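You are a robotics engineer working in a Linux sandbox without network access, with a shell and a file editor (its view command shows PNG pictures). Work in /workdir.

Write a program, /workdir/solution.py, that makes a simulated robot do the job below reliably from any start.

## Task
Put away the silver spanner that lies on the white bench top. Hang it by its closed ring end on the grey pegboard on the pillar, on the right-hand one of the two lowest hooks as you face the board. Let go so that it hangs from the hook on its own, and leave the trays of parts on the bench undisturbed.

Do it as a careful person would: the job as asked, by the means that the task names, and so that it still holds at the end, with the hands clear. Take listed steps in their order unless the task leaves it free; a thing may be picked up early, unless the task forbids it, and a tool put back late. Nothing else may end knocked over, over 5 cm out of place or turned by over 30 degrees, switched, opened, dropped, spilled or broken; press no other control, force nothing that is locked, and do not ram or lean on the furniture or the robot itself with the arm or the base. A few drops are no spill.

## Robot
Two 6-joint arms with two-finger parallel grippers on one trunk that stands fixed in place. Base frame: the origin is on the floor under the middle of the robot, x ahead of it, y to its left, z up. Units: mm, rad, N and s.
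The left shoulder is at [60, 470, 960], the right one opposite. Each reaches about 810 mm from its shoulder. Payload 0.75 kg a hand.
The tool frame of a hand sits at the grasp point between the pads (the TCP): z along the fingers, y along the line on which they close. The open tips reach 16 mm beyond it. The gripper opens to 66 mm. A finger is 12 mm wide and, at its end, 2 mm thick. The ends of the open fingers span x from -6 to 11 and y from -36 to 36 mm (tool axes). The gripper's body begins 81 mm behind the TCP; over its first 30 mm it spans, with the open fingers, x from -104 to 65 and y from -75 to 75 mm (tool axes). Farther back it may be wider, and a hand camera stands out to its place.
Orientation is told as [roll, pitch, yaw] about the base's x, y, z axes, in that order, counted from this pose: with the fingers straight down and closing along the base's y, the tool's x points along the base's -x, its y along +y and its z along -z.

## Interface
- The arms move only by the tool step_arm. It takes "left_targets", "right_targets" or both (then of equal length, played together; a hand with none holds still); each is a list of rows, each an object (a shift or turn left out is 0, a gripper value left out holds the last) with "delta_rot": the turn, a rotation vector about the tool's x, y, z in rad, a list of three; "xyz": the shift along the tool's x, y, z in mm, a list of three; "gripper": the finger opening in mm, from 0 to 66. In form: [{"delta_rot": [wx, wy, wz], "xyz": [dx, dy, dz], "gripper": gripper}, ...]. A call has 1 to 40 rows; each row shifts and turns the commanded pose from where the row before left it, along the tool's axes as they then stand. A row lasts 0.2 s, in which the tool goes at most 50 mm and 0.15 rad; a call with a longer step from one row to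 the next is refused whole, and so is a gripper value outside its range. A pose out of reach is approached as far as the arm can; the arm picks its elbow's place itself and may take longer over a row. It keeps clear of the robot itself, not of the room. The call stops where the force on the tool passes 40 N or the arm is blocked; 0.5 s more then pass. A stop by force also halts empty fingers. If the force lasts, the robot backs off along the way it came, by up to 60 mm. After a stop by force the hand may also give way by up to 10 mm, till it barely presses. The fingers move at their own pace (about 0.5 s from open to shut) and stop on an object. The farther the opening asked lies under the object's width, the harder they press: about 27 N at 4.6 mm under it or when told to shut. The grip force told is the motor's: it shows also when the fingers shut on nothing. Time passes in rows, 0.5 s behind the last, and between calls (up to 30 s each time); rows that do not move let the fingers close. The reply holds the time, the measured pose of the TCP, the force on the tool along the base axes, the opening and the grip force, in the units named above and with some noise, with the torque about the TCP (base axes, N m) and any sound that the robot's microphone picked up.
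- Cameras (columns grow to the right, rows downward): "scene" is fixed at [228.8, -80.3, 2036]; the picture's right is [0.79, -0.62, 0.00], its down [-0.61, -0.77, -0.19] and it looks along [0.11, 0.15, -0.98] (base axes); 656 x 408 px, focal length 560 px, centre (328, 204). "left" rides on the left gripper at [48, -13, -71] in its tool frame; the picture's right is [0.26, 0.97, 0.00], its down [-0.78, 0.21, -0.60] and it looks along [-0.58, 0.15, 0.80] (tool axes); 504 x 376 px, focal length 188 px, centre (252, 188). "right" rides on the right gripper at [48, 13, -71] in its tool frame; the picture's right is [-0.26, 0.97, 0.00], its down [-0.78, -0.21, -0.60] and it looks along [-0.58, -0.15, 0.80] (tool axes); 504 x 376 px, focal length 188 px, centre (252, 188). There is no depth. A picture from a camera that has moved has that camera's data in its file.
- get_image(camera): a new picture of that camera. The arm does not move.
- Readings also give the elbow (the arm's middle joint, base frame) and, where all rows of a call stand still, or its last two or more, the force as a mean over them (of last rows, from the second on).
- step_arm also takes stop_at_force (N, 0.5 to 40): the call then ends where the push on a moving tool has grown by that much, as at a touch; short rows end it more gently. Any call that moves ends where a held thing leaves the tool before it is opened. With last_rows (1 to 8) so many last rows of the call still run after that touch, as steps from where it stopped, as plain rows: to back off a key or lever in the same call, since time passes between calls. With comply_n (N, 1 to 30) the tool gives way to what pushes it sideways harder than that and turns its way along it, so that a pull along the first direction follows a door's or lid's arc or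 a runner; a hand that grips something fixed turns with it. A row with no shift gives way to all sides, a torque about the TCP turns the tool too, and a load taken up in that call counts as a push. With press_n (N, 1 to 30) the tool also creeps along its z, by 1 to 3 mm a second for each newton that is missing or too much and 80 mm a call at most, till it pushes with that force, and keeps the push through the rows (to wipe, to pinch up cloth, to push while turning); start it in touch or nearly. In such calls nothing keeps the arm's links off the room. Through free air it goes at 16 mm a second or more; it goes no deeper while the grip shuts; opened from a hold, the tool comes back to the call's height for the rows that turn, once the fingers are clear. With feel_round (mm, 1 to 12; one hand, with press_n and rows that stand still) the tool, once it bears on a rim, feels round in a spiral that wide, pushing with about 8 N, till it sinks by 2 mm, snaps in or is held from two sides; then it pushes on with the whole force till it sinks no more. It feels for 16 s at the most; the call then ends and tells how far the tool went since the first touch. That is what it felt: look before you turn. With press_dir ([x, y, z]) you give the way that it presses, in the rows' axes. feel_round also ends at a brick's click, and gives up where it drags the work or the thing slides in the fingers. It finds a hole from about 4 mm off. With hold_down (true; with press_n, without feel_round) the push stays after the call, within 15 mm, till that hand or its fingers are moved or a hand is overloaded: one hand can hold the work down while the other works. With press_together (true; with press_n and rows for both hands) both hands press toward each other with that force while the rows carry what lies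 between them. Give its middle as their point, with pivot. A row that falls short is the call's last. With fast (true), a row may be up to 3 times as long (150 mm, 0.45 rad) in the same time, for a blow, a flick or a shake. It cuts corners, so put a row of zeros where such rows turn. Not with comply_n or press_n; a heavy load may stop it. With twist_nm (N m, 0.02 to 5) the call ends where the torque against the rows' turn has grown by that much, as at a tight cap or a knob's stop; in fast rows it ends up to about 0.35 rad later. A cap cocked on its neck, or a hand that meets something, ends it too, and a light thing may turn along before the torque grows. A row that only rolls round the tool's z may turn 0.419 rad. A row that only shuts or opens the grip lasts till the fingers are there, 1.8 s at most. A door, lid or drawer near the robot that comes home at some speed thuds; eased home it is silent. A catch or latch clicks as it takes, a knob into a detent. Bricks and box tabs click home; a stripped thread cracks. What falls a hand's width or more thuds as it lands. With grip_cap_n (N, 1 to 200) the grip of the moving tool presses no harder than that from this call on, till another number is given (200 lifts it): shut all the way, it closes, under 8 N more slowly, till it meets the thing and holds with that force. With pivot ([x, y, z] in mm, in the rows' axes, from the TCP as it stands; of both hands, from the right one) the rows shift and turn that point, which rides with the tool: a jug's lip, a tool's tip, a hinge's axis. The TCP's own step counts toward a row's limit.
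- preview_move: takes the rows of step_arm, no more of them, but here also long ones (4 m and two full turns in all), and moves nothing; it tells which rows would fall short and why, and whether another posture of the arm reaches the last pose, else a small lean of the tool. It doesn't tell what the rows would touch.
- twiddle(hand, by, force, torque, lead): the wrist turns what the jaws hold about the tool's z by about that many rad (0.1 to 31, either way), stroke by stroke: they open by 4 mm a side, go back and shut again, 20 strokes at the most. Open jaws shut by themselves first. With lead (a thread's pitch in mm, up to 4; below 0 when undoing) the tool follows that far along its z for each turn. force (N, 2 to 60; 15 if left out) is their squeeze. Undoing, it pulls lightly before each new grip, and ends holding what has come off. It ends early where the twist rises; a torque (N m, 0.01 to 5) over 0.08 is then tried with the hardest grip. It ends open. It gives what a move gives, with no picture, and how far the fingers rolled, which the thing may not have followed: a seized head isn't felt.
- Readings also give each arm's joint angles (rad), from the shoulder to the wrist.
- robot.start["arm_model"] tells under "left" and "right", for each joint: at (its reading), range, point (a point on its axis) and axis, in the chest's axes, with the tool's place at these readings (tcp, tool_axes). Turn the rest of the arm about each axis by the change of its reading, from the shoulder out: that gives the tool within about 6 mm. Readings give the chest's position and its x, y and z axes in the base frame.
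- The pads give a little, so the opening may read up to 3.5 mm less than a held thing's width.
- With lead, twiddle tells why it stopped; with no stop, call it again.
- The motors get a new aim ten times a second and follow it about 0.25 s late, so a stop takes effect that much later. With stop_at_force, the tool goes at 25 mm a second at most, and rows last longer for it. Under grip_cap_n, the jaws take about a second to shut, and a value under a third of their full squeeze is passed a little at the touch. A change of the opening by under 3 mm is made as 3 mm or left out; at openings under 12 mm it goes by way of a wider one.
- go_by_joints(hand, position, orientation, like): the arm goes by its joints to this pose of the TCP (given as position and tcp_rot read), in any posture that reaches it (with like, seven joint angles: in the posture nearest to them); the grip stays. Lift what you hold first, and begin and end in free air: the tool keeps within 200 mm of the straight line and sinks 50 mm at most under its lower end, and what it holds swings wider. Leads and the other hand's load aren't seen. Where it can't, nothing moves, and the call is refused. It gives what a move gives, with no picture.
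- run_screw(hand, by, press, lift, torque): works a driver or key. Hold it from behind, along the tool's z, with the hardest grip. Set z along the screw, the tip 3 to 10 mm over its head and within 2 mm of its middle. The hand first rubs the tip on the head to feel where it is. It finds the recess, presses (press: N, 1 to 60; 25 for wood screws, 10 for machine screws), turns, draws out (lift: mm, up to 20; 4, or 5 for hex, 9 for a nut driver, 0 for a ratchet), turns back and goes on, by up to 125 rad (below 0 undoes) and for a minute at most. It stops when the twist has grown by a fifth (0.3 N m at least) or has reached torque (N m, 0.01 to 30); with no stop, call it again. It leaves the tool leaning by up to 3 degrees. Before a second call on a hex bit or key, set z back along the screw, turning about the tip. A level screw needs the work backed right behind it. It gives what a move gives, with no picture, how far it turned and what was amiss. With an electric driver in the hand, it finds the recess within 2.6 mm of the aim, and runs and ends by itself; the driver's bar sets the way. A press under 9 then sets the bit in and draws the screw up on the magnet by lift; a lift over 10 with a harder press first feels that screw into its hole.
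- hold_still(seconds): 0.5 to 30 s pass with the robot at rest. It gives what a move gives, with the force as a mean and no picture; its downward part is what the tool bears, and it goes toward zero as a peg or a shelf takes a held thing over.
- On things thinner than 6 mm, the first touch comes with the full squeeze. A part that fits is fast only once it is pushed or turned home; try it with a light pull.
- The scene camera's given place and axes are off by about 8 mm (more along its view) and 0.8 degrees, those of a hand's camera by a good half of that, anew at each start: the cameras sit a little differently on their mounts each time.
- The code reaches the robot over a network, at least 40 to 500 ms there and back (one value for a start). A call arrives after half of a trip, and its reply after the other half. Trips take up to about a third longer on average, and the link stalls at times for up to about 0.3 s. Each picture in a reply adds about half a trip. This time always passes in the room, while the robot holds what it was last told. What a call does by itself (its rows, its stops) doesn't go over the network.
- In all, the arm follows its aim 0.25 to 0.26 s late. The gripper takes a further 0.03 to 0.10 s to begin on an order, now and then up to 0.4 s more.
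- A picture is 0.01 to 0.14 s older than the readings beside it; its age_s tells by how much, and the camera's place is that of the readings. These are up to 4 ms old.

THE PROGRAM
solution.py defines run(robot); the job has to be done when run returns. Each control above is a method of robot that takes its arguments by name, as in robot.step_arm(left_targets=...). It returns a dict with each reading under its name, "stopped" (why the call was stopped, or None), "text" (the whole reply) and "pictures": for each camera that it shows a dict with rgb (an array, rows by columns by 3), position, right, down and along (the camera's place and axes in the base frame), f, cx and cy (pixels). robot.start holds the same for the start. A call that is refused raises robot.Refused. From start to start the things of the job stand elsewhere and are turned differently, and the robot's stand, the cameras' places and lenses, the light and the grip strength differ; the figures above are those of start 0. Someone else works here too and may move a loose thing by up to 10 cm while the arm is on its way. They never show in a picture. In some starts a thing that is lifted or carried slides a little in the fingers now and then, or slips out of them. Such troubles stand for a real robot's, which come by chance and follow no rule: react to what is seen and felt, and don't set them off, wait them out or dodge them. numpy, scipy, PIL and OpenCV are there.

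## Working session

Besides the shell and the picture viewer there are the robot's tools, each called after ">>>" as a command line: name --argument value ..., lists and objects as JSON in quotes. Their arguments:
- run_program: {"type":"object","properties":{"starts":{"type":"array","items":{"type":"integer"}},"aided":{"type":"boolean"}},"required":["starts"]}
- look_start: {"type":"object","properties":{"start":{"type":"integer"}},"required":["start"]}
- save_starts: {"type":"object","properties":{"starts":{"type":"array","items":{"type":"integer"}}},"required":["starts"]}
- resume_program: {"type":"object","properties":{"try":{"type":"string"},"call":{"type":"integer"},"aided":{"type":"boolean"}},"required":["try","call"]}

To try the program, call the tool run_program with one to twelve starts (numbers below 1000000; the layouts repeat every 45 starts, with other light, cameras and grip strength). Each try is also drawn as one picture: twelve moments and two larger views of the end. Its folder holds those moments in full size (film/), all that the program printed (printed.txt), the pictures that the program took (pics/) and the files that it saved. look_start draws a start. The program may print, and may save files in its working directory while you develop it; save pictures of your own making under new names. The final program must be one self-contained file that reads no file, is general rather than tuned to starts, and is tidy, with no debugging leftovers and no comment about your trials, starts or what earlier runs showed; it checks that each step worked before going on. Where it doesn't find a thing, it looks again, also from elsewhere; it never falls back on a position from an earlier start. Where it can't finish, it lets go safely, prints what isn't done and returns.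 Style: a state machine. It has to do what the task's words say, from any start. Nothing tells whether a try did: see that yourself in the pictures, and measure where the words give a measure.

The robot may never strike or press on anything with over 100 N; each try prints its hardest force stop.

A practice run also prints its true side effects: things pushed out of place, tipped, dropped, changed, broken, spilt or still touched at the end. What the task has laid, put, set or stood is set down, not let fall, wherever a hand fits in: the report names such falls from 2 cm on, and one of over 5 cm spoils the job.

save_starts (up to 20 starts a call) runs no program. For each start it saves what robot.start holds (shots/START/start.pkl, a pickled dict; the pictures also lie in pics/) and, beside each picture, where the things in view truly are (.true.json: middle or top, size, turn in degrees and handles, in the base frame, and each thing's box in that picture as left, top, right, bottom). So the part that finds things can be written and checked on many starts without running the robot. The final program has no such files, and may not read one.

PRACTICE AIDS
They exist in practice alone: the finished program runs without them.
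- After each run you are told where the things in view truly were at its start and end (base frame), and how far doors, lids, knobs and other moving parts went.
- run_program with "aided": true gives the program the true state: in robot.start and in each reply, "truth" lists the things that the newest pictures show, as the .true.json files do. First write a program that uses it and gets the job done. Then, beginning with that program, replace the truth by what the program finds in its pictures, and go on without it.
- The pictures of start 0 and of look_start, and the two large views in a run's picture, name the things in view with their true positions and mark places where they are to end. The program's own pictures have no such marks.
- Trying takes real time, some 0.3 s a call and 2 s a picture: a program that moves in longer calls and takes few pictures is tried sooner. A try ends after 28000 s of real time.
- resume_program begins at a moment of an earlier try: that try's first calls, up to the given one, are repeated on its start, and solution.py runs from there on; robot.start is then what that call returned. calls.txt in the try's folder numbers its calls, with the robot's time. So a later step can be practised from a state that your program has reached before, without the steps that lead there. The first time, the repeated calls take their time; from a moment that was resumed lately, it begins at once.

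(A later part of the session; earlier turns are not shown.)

>>> run_program --starts '[30,31,32,33,34,35,36,37,38,39]' --aided false

```text
start 30: the program ran to its end; ended at 608 s after 228 calls; force stops 0; side effects: spanner on the floor; picture: runs/053_start30/film.png
truly, at the start (base frame, mm): spanner middle [627.0, -208.0, 804.0], turned -76.0 degrees; bottom right pegboard hook top [379.0, 191.0, 1227.0], turned -90.0 degrees
truly, at the end (base frame, mm): spanner middle [110.0, -311.0, 4.0], turned -9.0 degrees; bottom right pegboard hook top [379.0, 191.0, 1227.0], turned -90.0 degrees; machine fan switch middle [632.0, 40.0, 1255.0], turned to -0.0 degrees (shut 0.0, open 90.0)
truly, parts that move: machine fan switch turns from 0 (shut) to 90 (open) degrees: -0 at the start, -0 to -0 on the way, -0 at the end; arbor press ram slides from 0 (shut) to 86 (open) mm: -0 at the start, -0 to -0 on the way, -0 at the end; air press left button slides from 0 (shut) to 4 (open) mm: -0 at the start, -0 to -0 on the way, -0 at the end; air press ram slides from 0 (shut) to 78 (open) mm: -0 at the start, -0 to -0 on the way, -0 at the end; air press power switch turns from 0 (shut) to 90 (open) degrees: 0 at the start, 0 to 0 on the way, 0 at the end
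Trouble in slide_to_edge: the right arm was stopped in row 14 (right hand): the held thing left the tool; the commanded pose is now the measured one.
Trouble in slide_to_edge: the spanner is no longer where it lay.
Trouble in pick_up: the right arm was stopped in row 10 (right hand): the held thing left the tool; the commanded pose is now the measured one.
Trouble in find_spanner: the spanner is not to be seen.
Trouble in find_spanner: the spanner is not to be seen.
Trouble in find_spanner: the spanner is not to be seen.
Trouble in find_spanner: the spanner is not to be seen.
Trouble in find_spanner: the spanner is not to be seen.
Trouble in find_spanner: the spanner is not to be seen.
Trouble in find_spanner: the spanner is not to be seen.
Not done: the spanner is not seen to hang on the hook.

start 31: the program ran to its end; ended at 260 s after 122 calls; force stops 0; side effects: none; picture: runs/053_start31/film.png
truly, at the start (base frame, mm): spanner middle [606.0, -242.0, 804.0], turned -158.0 degrees; bottom right pegboard hook top [429.0, 141.0, 1227.0], turned -90.0 degrees
truly, at the end (base frame, mm): spanner middle [434.0, 142.0, 1145.0], turned 90.0 degrees; bottom right pegboard hook top [429.0, 141.0, 1227.0], turned -90.0 degrees; machine fan switch middle [682.0, -10.0, 1255.0], turned to -0.0 degrees (shut 0.0, open 90.0)
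truly, parts that move: machine fan switch turns from 0 (shut) to 90 (open) degrees: -0 at the start, -0 to -0 on the way, -0 at the end
The spanner hangs on the hook.

start 32: the program ran to its end; ended at 280 s after 126 calls; force stops 0; side effects: none; picture: runs/053_start32/film.png
truly, at the start (base frame, mm): spanner middle [631.0, -269.0, 804.0], turned 26.0 degrees; bottom right pegboard hook top [429.0, 141.0, 1227.0], turned -90.0 degrees
truly, at the end (base frame, mm): spanner middle [432.0, 141.0, 1145.0], turned 178.0 degrees; bottom right pegboard hook top [429.0, 141.0, 1227.0], turned -90.0 degrees; machine fan switch middle [682.0, -10.0, 1255.0], turned to -0.0 degrees (shut 0.0, open 90.0)
truly, parts that move: machine fan switch turns from 0 (shut) to 90 (open) degrees: -0 at the start, -0 to -0 on the way, -0 at the end; aisle fan switch turns from 0 (shut) to 90 (open) degrees: 0 at the start, 0 to 0 on the way, 0 at the end
The spanner hangs on the hook.

start 33: the program ran to its end; ended at 328 s after 150 calls; force stops 0; side effects: none; picture: runs/053_start33/film.png
truly, at the start (base frame, mm): spanner middle [710.0, -195.0, 804.0], turned -122.0 degrees; bottom right pegboard hook top [529.0, 41.0, 1227.0], turned -90.0 degrees
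truly, at the end (base frame, mm): spanner middle [533.0, 41.0, 1144.0], turned 177.0 degrees; bottom right pegboard hook top [529.0, 41.0, 1227.0], turned -90.0 degrees; machine fan switch middle [782.0, -110.0, 1255.0], turned to -0.0 degrees (shut 0.0, open 90.0)
truly, parts that move: machine fan switch turns from 0 (shut) to 90 (open) degrees: -0 at the start, -0 to -0 on the way, -0 at the end; aisle fan switch turns from 0 (shut) to 90 (open) degrees: 0 at the start, 0 to 0 on the way, 0 at the end
Trouble in slide_to_edge: the right arm cannot go straight to [ 656. -386.  856.].
Trouble in hand_over: the left arm cannot go straight to [ 127.   72. 1170.].
The spanner hangs on the hook.

start 34: the program ran to its end; ended at 356 s after 143 calls; force stops 0; side effects: none; picture: runs/053_start34/film.png
truly, at the start (base frame, mm): spanner middle [688.0, -201.0, 804.0], turned 95.0 degrees; bottom right pegboard hook top [429.0, 141.0, 1227.0], turned -90.0 degrees
truly, at the end (base frame, mm): spanner middle [431.0, 142.0, 1145.0], turned 167.0 degrees; bottom right pegboard hook top [429.0, 141.0, 1227.0], turned -90.0 degrees; machine fan switch middle [682.0, -10.0, 1255.0], turned to -0.0 degrees (shut 0.0, open 90.0)
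truly, parts that move: machine fan switch turns from 0 (shut) to 90 (open) degrees: -0 at the start, -0 to -0 on the way, -0 at the end; aisle fan switch turns from 0 (shut) to 90 (open) degrees: 0 at the start, 0 to 0 on the way, 0 at the end
The spanner hangs on the hook.

start 35: the program ran to its end; ended at 288 s after 127 calls; force stops 0; side effects: none; picture: runs/053_start35/film.png
truly, at the start (base frame, mm): spanner middle [595.0, -337.0, 804.0], turned -6.0 degrees; bottom right pegboard hook top [429.0, 141.0, 1227.0], turned -90.0 degrees
truly, at the end (base frame, mm): spanner middle [432.0, 142.0, 1145.0], turned 150.0 degrees; bottom right pegboard hook top [429.0, 141.0, 1227.0], turned -90.0 degrees; machine fan switch middle [682.0, -10.0, 1255.0], turned to -0.0 degrees (shut 0.0, open 90.0)
truly, parts that move: machine fan switch turns from 0 (shut) to 90 (open) degrees: -0 at the start, -0 to -0 on the way, -0 at the end; aisle fan switch turns from 0 (shut) to 90 (open) degrees: 0 at the start, 0 to 0 on the way, 0 at the end
The spanner hangs on the hook.

start 36: the program ran to its end; ended at 334 s after 134 calls; force stops 0; side effects: none; picture: runs/053_start36/film.png
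truly, at the start (base frame, mm): spanner middle [616.0, -223.0, 804.0], turned 74.0 degrees; bottom right pegboard hook top [429.0, 141.0, 1227.0], turned -90.0 degrees
truly, at the end (base frame, mm): spanner middle [433.0, 142.0, 1145.0], turned 155.0 degrees; bottom right pegboard hook top [429.0, 141.0, 1227.0], turned -90.0 degrees
truly, parts that move: machine fan switch turns from 0 (shut) to 90 (open) degrees: -0 at the start, -0 to -0 on the way, -0 at the end
The spanner hangs on the hook.

start 37: the program ran to its end; ended at 302 s after 144 calls; force stops 0; side effects: none; picture: runs/053_start37/film.png
truly, at the start (base frame, mm): spanner middle [546.0, -321.0, 804.0], turned -112.0 degrees; bottom right pegboard hook top [429.0, 141.0, 1227.0], turned -90.0 degrees
truly, at the end (base frame, mm): spanner middle [433.0, 142.0, 1145.0], turned 153.0 degrees; bottom right pegboard hook top [429.0, 141.0, 1227.0], turned -90.0 degrees
truly, parts that move: machine fan switch turns from 0 (shut) to 90 (open) degrees: -0 at the start, -0 to -0 on the way, -0 at the end
Trouble in slide_to_edge: the spanner is no longer where it lay.
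Trouble in hand_over: the spanner is not to be seen in the right hand.
The spanner hangs on the hook.

start 38: the program ran to its end; ended at 323 s after 149 calls; force stops 0; side effects: none; picture: runs/053_start38/film.png
truly, at the start (base frame, mm): spanner middle [671.0, -171.0, 804.0], turned -77.0 degrees; bottom right pegboard hook top [429.0, 141.0, 1227.0], turned -90.0 degrees
truly, at the end (base frame, mm): spanner middle [435.0, 141.0, 1144.0], turned 177.0 degrees; bottom right pegboard hook top [429.0, 141.0, 1227.0], turned -90.0 degrees; machine fan switch middle [682.0, -10.0, 1255.0], turned to -0.0 degrees (shut 0.0, open 90.0)
truly, parts that move: machine fan switch turns from 0 (shut) to 90 (open) degrees: -0 at the start, -0 to -0 on the way, -0 at the end
The spanner hangs on the hook.

start 39: the program ran to its end; ended at 313 s after 146 calls; force stops 0; side effects: none; picture: runs/053_start39/film.png
truly, at the start (base frame, mm): spanner middle [682.0, -157.0, 804.0], turned -5.0 degrees; bottom right pegboard hook top [379.0, 91.0, 1227.0], turned -90.0 degrees
truly, at the end (base frame, mm): spanner middle [385.0, 91.0, 1144.0], turned -173.0 degrees; bottom right pegboard hook top [379.0, 91.0, 1227.0], turned -90.0 degrees; machine fan switch middle [632.0, -60.0, 1255.0], turned to -0.0 degrees (shut 0.0, open 90.0)
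truly, parts that move: machine fan switch turns from 0 (shut) to 90 (open) degrees: -0 at the start, -0 to -0 on the way, -0 at the end; aisle fan switch turns from 0 (shut) to 90 (open) degrees: 0 at the start, 0 to 0 on the way, 0 at the end; arbor press ram slides from 0 (shut) to 86 (open) mm: -0 at the start, -0 to -0 on the way, -0 at the end
The spanner hangs on the hook.
```

```bash
cd /workdir && ls runs/053_start31 runs/053_start31/film; ls runs/053_start31/pics | tail -4; python3 - <<'E'
import cv2,glob,numpy as np
ims=[]
for s in range(31,40):
    f=sorted(glob.glob(f'runs/053_start{s}/pics/*left.png'))[-1]
    im=cv2.imread(f); im=(255*(im/255.)**.7).astype(np.uint8)
    cv2.putText(im,str(s),(5,22),0,.8,(255,0,255),2); ims.append(im)
cv2.imwrite('v/final_left.png',np.vstack([np.hstack(ims[i:i+3]) for i in (0,3,6)]))
ims=[]
for s in range(31,40):
    im=cv2.imread(f'runs/053_start{s}/film.png')[600:,:640].copy()
    cv2.putText(im,str(s),(5,22),0,.8,(255,0,255),2); ims.append(im)
cv2.imwrite('v/final_scene.png',np.vstack([np.hstack(ims[i:i+3]) for i in (0,3,6)]))
E
```

```text
runs/053_start31:
calls.txt
film
film.png
pics
printed.txt
solution.py

runs/053_start31/film:
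00_0s.png
01_28s.png
02_42s.png
03_62s.png
04_81s.png
05_103s.png
06_116s.png
07_139s.png
08_170s.png
09_208s.png
10_231s.png
11_260s.png
144_left.json
144_left.png
150_left.json
150_left.png
```

View /workdir/v/final_left.png

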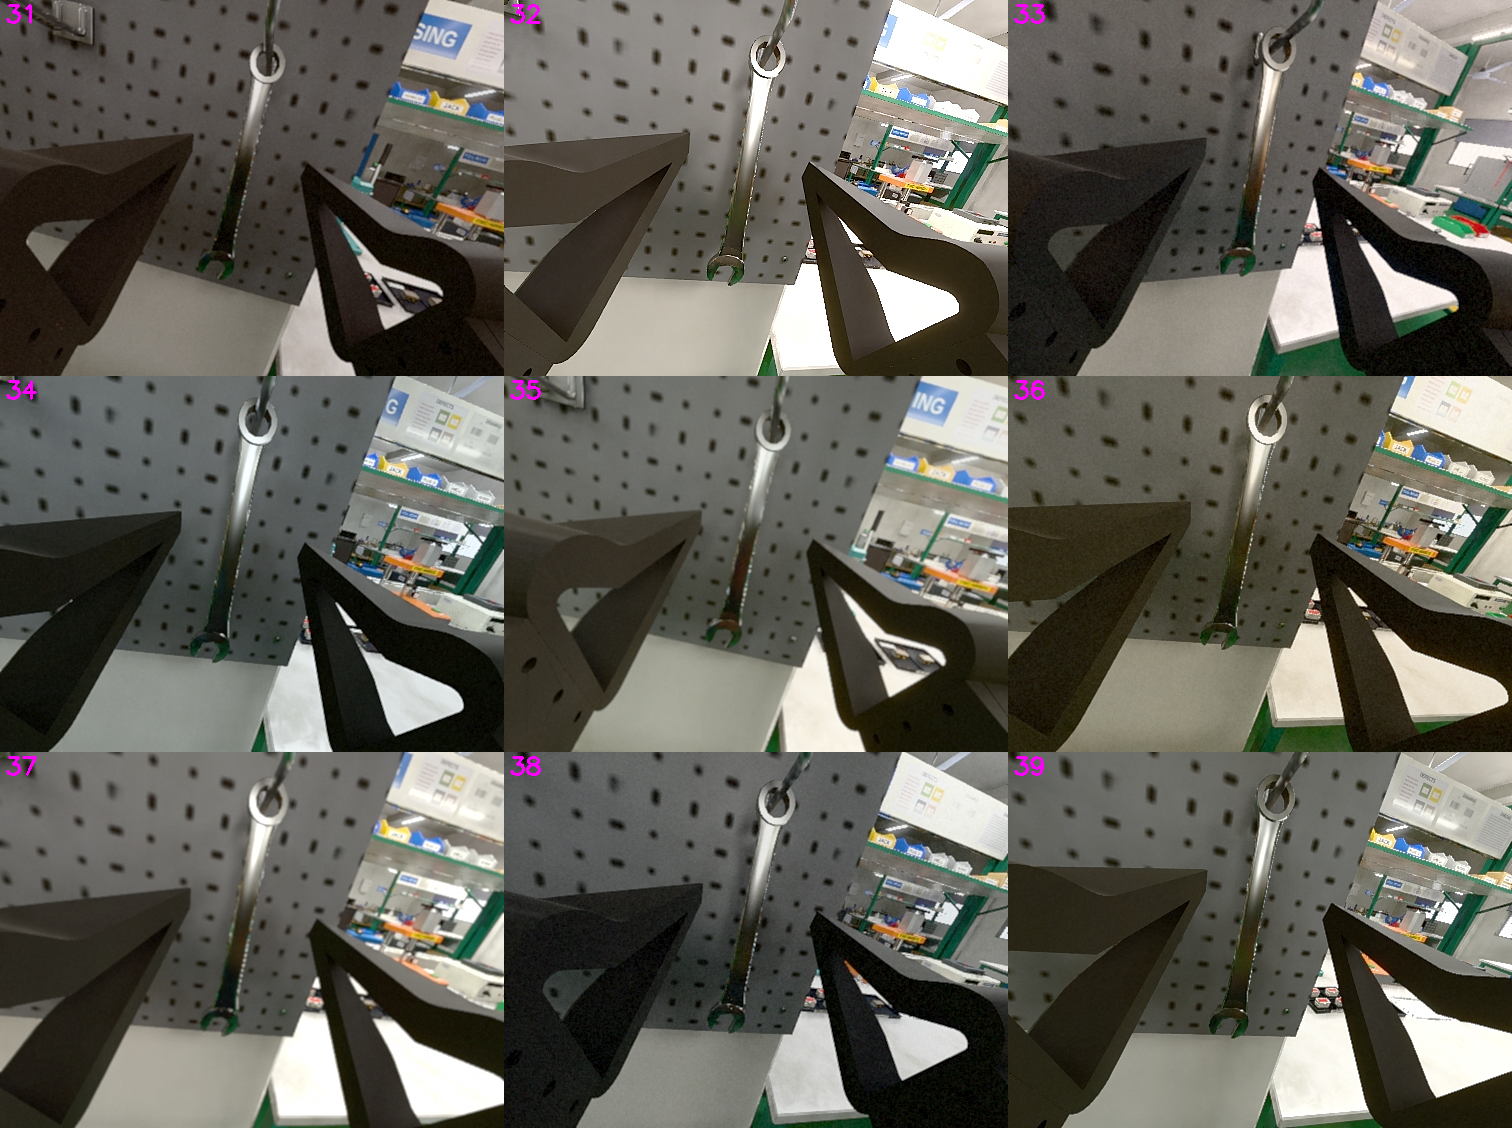

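View /workdir/v/final_scene.png

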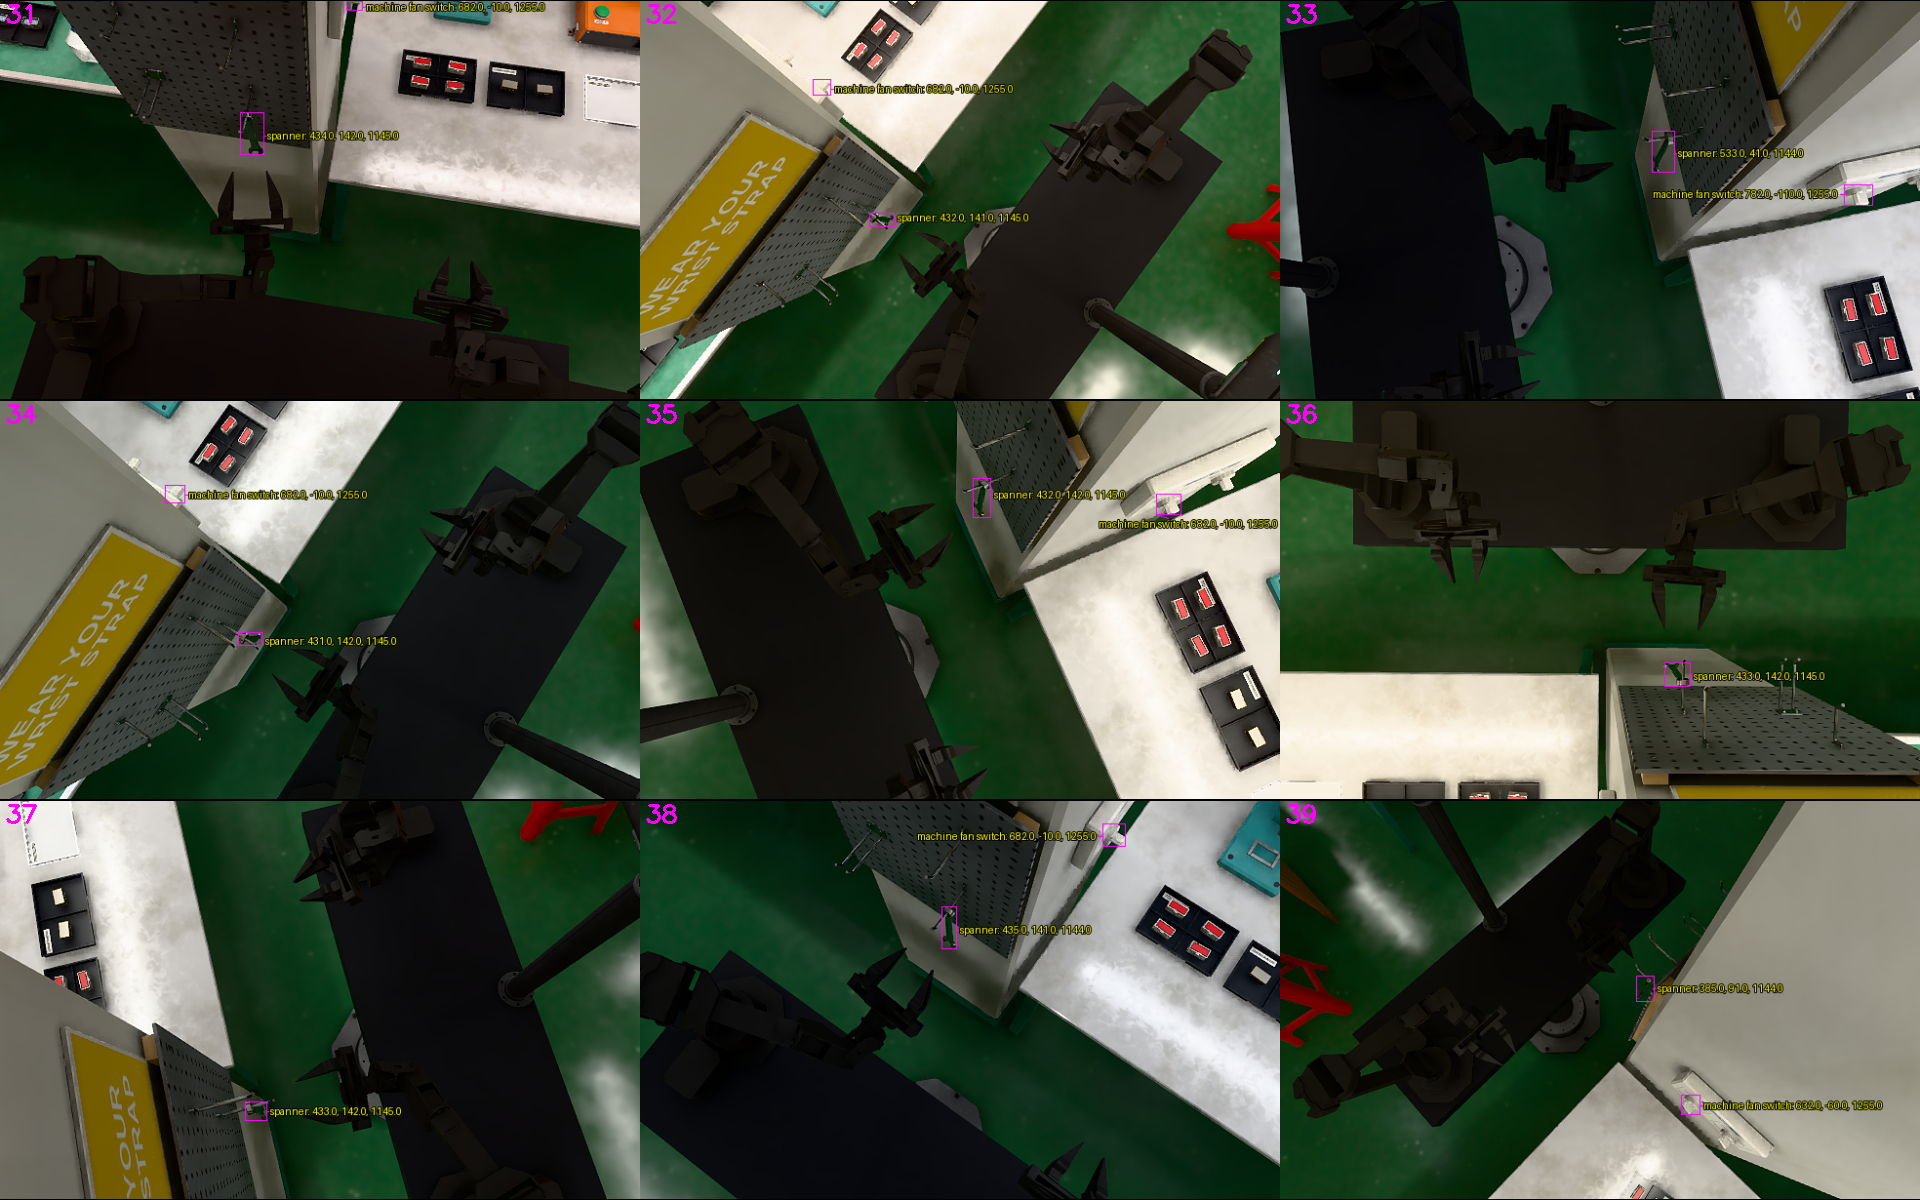

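View /workdir/runs/053_start30/film.png

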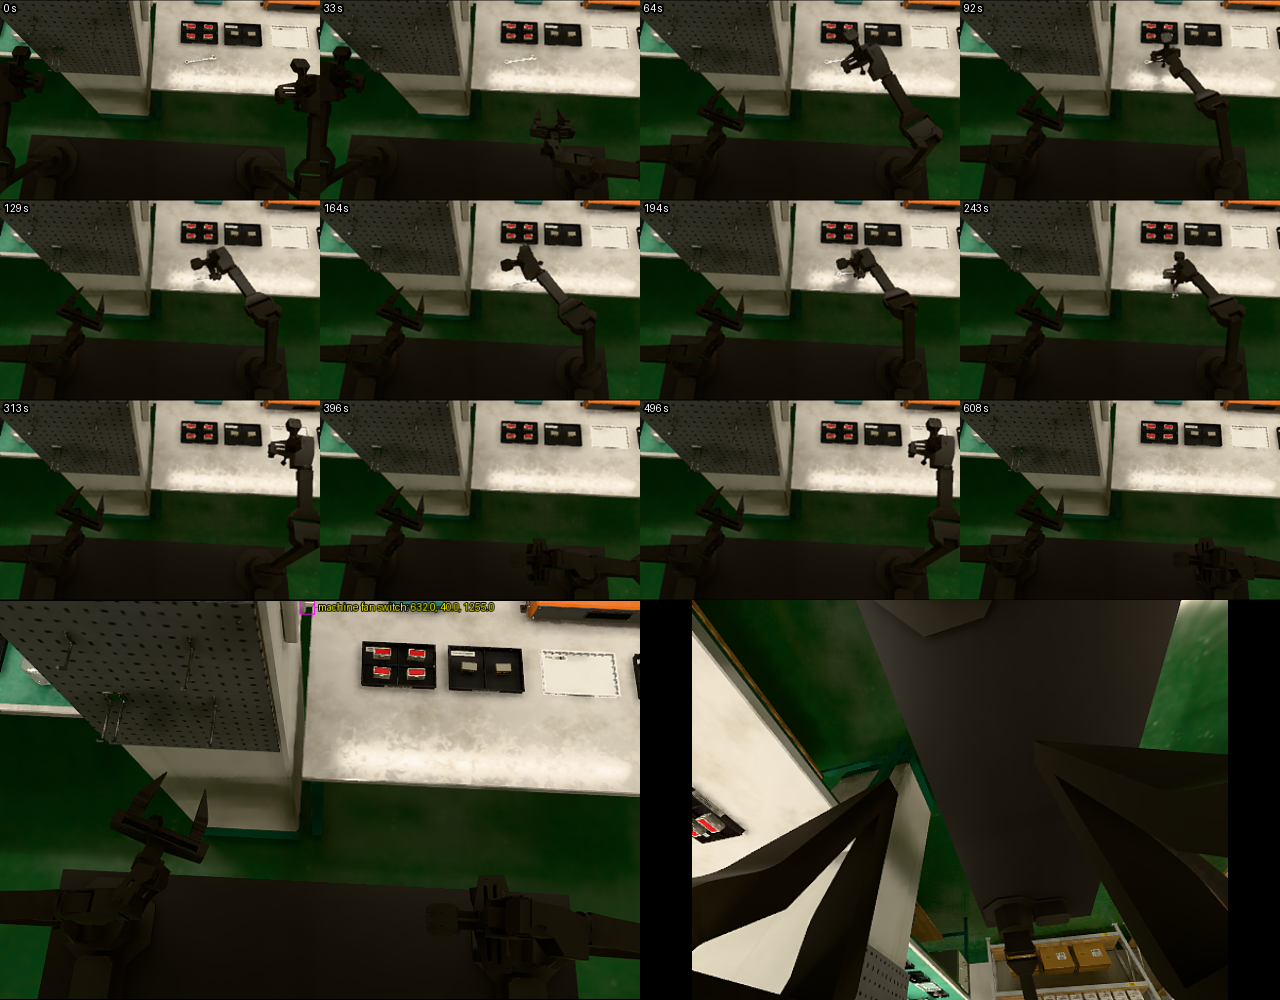

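```bash
cd /workdir && grep -n "" runs/053_start30/calls.txt | sed -n 122,150p | cut -c1-260; ls runs/053_start30/pics | grep png | tr '\n' ' '; echo; ls runs/053_start37/pics | grep png | tr '\n' ' '; echo; ls runs/053_start33/pics | grep png | tr '\n' ' '
```

```text
122:122 260.5 s step_arm
123:123 260.7 s get_image
124:124 263.3 s step_arm
125:125 263.5 s get_image
126:126 266.6 s step_arm
127:127 266.8 s get_image
128:128 268.7 s step_arm
129:129 271.8 s step_arm
130:130 272.7 s go_by_joints
131:131 274.1 s step_arm
132:132 276.0 s step_arm
133:133 277.5 s step_arm
134:134 279.7 s step_arm
135:135 279.9 s get_image
136:136 285.3 s step_arm
137:137 285.5 s get_image
138:138 290.6 s step_arm
139:139 290.8 s get_image
140:140 296.1 s step_arm
141:141 296.3 s get_image
142:142 303.7 s step_arm
143:143 304.0 s get_image
144:144 313.1 s step_arm
145:145 313.3 s get_image
146:146 321.7 s step_arm
147:147 321.9 s get_image
148:148 325.9 s step_arm
149:149 330.8 s step_arm
150:150 331.1 s get_image
000_left.png 000_right.png 000_scene.png 010_right.png 013_right.png 015_right.png 022_left.png 025_left.png 027_left.png 032_right.png 035_right.png 060_right.png 064_right.png 066_right.png 076_right.png 085_right.png 089_right.png 092_right.png 096_right.png 099_right.png 102_right.png 112_right.png 122_right.png 126_right.png 128_right.png 138_right.png 147_right.png 151_right.png 153_right.png 155_right.png 164_right.png 166_right.png 169_right.png 171_right.png 173_right.png 176_right.png 178_right.png 182_right.png 184_right.png 186_right.png 189_right.png 191_right.png 193_right.png 197_right.png 199_right.png 201_right.png 204_right.png 206_right.png 208_right.png 212_right.png 214_right.png 216_right.png 219_right.png 221_right.png 223_right.png 227_right.png 229_right.png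 231_right.png 233_right.png 236_right.png 238_right.png 241_right.png 245_right.png 247_right.png 249_right.png 251_right.png 254_right.png 256_right.png 259_right.png 261_right.png 263_right.png 266_right.png 268_right.png 270_right.png 
000_left.png 000_right.png 000_scene.png 007_right.png 010_right.png 012_right.png 018_left.png 021_left.png 023_left.png 028_right.png 031_right.png 035_right.png 037_right.png 041_right.png 045_right.png 051_right.png 062_right.png 072_right.png 075_right.png 078_right.png 088_right.png 098_right.png 101_right.png 103_right.png 106_right.png 115_left.png 117_left.png 124_left.png 126_left.png 129_left.png 135_left.png 137_left.png 139_left.png 141_left.png 144_left.png 147_left.png 149_left.png 151_left.png 153_left.png 156_left.png 158_left.png 160_left.png 162_left.png 165_left.png 167_left.png 172_left.png 
000_left.png 000_right.png 000_scene.png 008_right.png 010_right.png 013_right.png 017_left.png 019_left.png 022_left.png 029_right.png 032_right.png 056_right.png 061_right.png 063_right.png 074_right.png 085_right.png 089_right.png 091_right.png 100_right.png 109_right.png 113_right.png 115_right.png 117_right.png 128_left.png 135_left.png 137_left.png 139_left.png 145_left.png 150_left.png 152_left.png 155_left.png 157_left.png 159_left.png 161_left.png 163_left.png 165_left.png 168_left.png 170_left.png 172_left.png 174_left.png 176_left.png 182_left.png 
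```

```bash
cd /workdir && python3 - <<'E'
import cv2,numpy as np
fs=['30/pics/151_right','30/pics/155_right','30/pics/164_right','37/pics/115_left','37/pics/117_left','37/pics/124_left','33/pics/128_left','33/pics/135_left','33/pics/139_left']
ims=[]
for f in fs:
    im=cv2.imread(f'runs/053_start{f}.png'); im=(255*(im/255.)**.7).astype(np.uint8)
    cv2.putText(im,f,(5,22),0,.6,(255,0,255),2); ims.append(im)
cv2.imwrite('v/m.png',np.vstack([np.hstack(ims[i:i+3]) for i in (0,3,6)]))
E
```

```text
(no output)
```

View /workdir/v/m.png

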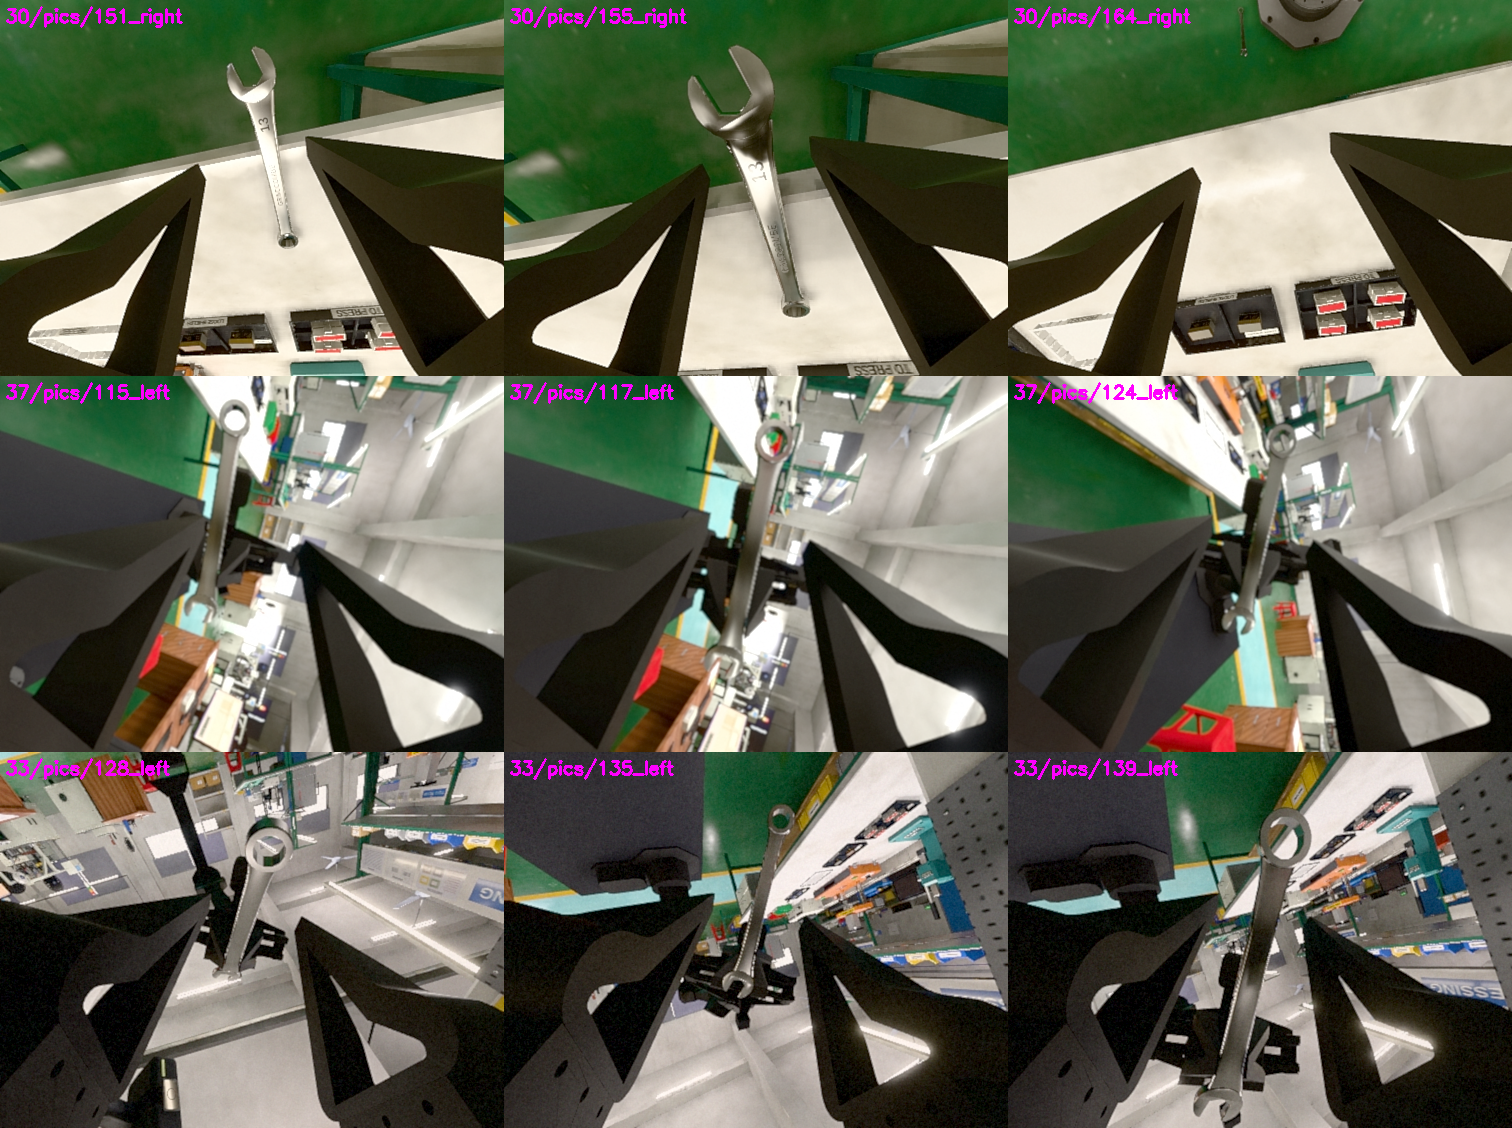

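>>> run_program --starts '[40,41,42,43,44]' --aided false

```text
start 40: the program ran to its end; ended at 298 s after 130 calls; force stops 0; side effects: none; picture: runs/054_start40/film.png
truly, at the start (base frame, mm): spanner middle [540.0, -195.0, 804.0], turned -110.0 degrees; bottom right pegboard hook top [429.0, 141.0, 1227.0], turned -90.0 degrees
truly, at the end (base frame, mm): spanner middle [434.0, 141.0, 1145.0], turned 171.0 degrees; bottom right pegboard hook top [429.0, 141.0, 1227.0], turned -90.0 degrees
truly, parts that move: machine fan switch turns from 0 (shut) to 90 (open) degrees: -0 at the start, -0 to -0 on the way, -0 at the end
The spanner hangs on the hook.

start 41: the program ran to its end; ended at 331 s after 146 calls; force stops 0; side effects: none; picture: runs/054_start41/film.png
truly, at the start (base frame, mm): spanner middle [588.0, -180.0, 804.0], turned 109.0 degrees; bottom right pegboard hook top [429.0, 141.0, 1227.0], turned -90.0 degrees
truly, at the end (base frame, mm): spanner middle [433.0, 142.0, 1145.0], turned 166.0 degrees; bottom right pegboard hook top [429.0, 141.0, 1227.0], turned -90.0 degrees; machine fan switch middle [682.0, -10.0, 1255.0], turned to -0.0 degrees (shut 0.0, open 90.0)
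truly, parts that move: machine fan switch turns from 0 (shut) to 90 (open) degrees: -0 at the start, -0 to -0 on the way, -0 at the end; aisle fan switch turns from 0 (shut) to 90 (open) degrees: 0 at the start, 0 to 0 on the way, 0 at the end
The spanner hangs on the hook.

start 42: the program ran to its end; ended at 304 s after 140 calls; force stops 0; side effects: none; picture: runs/054_start42/film.png
truly, at the start (base frame, mm): spanner middle [581.0, -278.0, 804.0], turned 166.0 degrees; bottom right pegboard hook top [379.0, 191.0, 1227.0], turned -90.0 degrees
truly, at the end (base frame, mm): spanner middle [382.0, 192.0, 1145.0], turned 156.0 degrees; bottom right pegboard hook top [379.0, 191.0, 1227.0], turned -90.0 degrees; machine fan switch middle [632.0, 40.0, 1255.0], turned to -0.0 degrees (shut 0.0, open 90.0)
truly, parts that move: machine fan switch turns from 0 (shut) to 90 (open) degrees: -0 at the start, -0 to -0 on the way, -0 at the end; aisle fan switch turns from 0 (shut) to 90 (open) degrees: 0 at the start, 0 to 0 on the way, 0 at the end
Trouble in slide_to_edge: the spanner is no longer where it lay.
Trouble in find_spanner: the bench's edge is not to be seen.
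The spanner hangs on the hook.

start 43: the program ran to its end; ended at 298 s after 129 calls; force stops 0; side effects: none; picture: runs/054_start43/film.png
truly, at the start (base frame, mm): spanner middle [499.0, -256.0, 804.0], turned -78.0 degrees; bottom right pegboard hook top [379.0, 91.0, 1227.0], turned -90.0 degrees
truly, at the end (base frame, mm): spanner middle [381.0, 92.0, 1145.0], turned 164.0 degrees; bottom right pegboard hook top [379.0, 91.0, 1227.0], turned -90.0 degrees; machine fan switch middle [632.0, -60.0, 1255.0], turned to -0.0 degrees (shut 0.0, open 90.0)
truly, parts that move: machine fan switch turns from 0 (shut) to 90 (open) degrees: -0 at the start, -0 to -0 on the way, -0 at the end; aisle fan switch turns from 0 (shut) to 90 (open) degrees: 0 at the start, 0 to 0 on the way, 0 at the end
The spanner hangs on the hook.

start 44: the program ran to its end; ended at 365 s after 156 calls; force stops 0; side effects: none; picture: runs/054_start44/film.png
truly, at the start (base frame, mm): spanner middle [667.0, -336.0, 804.0], turned -103.0 degrees; bottom right pegboard hook top [429.0, 141.0, 1227.0], turned -90.0 degrees
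truly, at the end (base frame, mm): spanner middle [435.0, 142.0, 1144.0], turned 168.0 degrees; bottom right pegboard hook top [429.0, 141.0, 1227.0], turned -90.0 degrees; machine fan switch middle [682.0, -10.0, 1255.0], turned to -0.0 degrees (shut 0.0, open 90.0)
truly, parts that move: machine fan switch turns from 0 (shut) to 90 (open) degrees: -0 at the start, -0 to -0 on the way, -0 at the end; arbor press ram slides from 0 (shut) to 86 (open) mm: -0 at the start, -0 to -0 on the way, -0 at the end
Trouble in slide_to_edge: the spanner is no longer where it lay.
The spanner hangs on the hook.
```

```bash
cd /workdir && md5sum solution.py runs/053_start30/solution.py runs/054_start44/solution.py && python3 - <<'E'
import cv2,glob,numpy as np
rows=[[],[]]
for s in range(40,45):
    f=sorted(glob.glob(f'runs/054_start{s}/pics/*left.png'))[-1]
    im=cv2.imread(f); im=cv2.resize((255*(im/255.)**.7).astype(np.uint8),(400,298))
    cv2.putText(im,str(s),(5,22),0,.8,(255,0,255),2); rows[0].append(im)
    rows[1].append(cv2.resize(cv2.imread(f'runs/054_start{s}/film.png')[600:,:640],(400,250),interpolation=cv2.INTER_AREA))
cv2.imwrite('v/m.png',np.vstack([np.hstack(r) for r in rows]))
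E
cat runs/05[34]_start*/printed.txt | grep Trouble | sed 's/row [0-9]*//; s/\[.*//' | sort | uniq -c
```

```text
ad5cd246c13644171a5003ca0c0c43fc  solution.py
ad5cd246c13644171a5003ca0c0c43fc  runs/053_start30/solution.py
ad5cd246c13644171a5003ca0c0c43fc  runs/054_start44/solution.py
      1 Trouble in find_spanner: the bench's edge is not to be seen.
      7 Trouble in find_spanner: the spanner is not to be seen.
      1 Trouble in hand_over: the left arm cannot go straight to 
      1 Trouble in hand_over: the spanner is not to be seen in the right hand.
      1 Trouble in pick_up: the right arm was stopped in  (right hand): the held thing left the tool; the commanded pose is now the measured one.
      1 Trouble in slide_to_edge: the right arm cannot go straight to 
      1 Trouble in slide_to_edge: the right arm was stopped in  (right hand): the held thing left the tool; the commanded pose is now the measured one.
      4 Trouble in slide_to_edge: the spanner is no longer where it lay.
```

View /workdir/v/m.png

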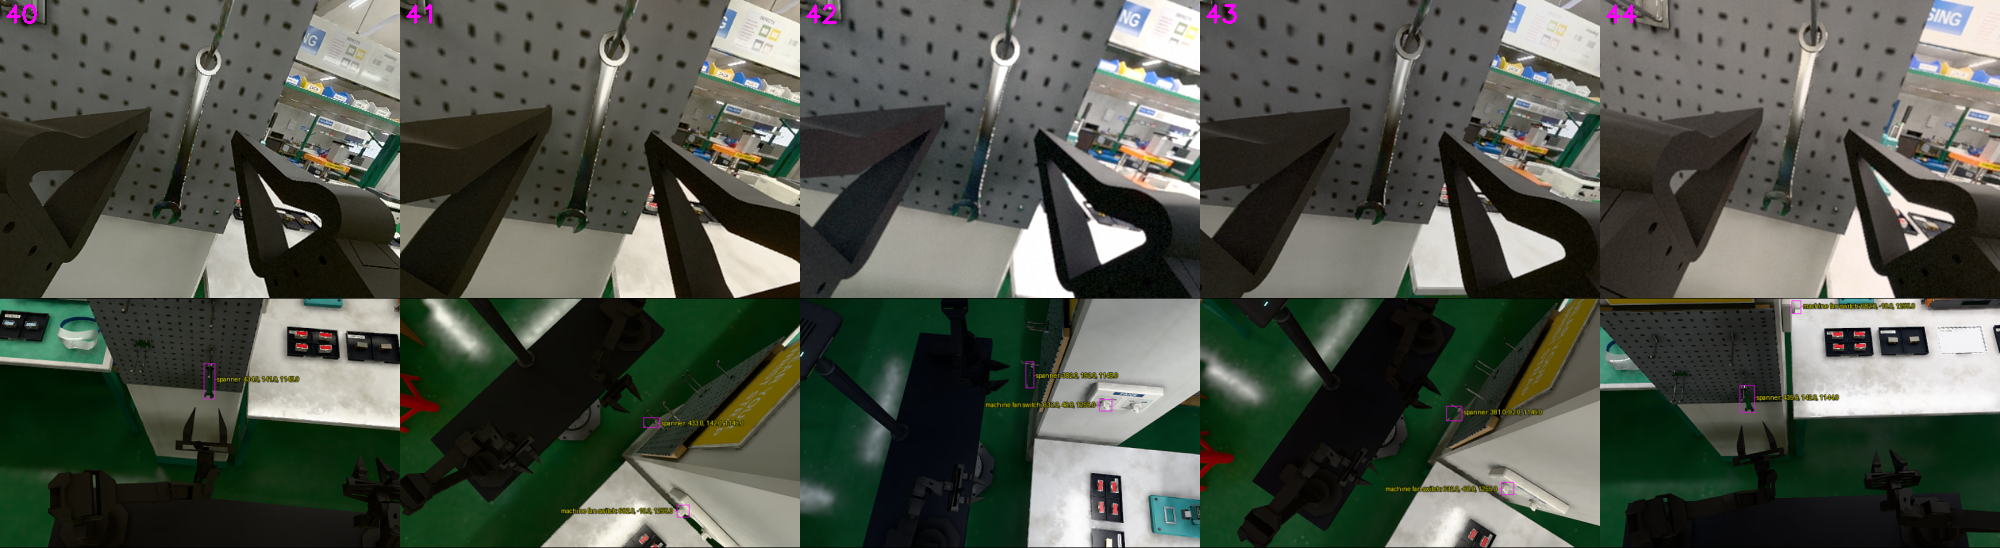

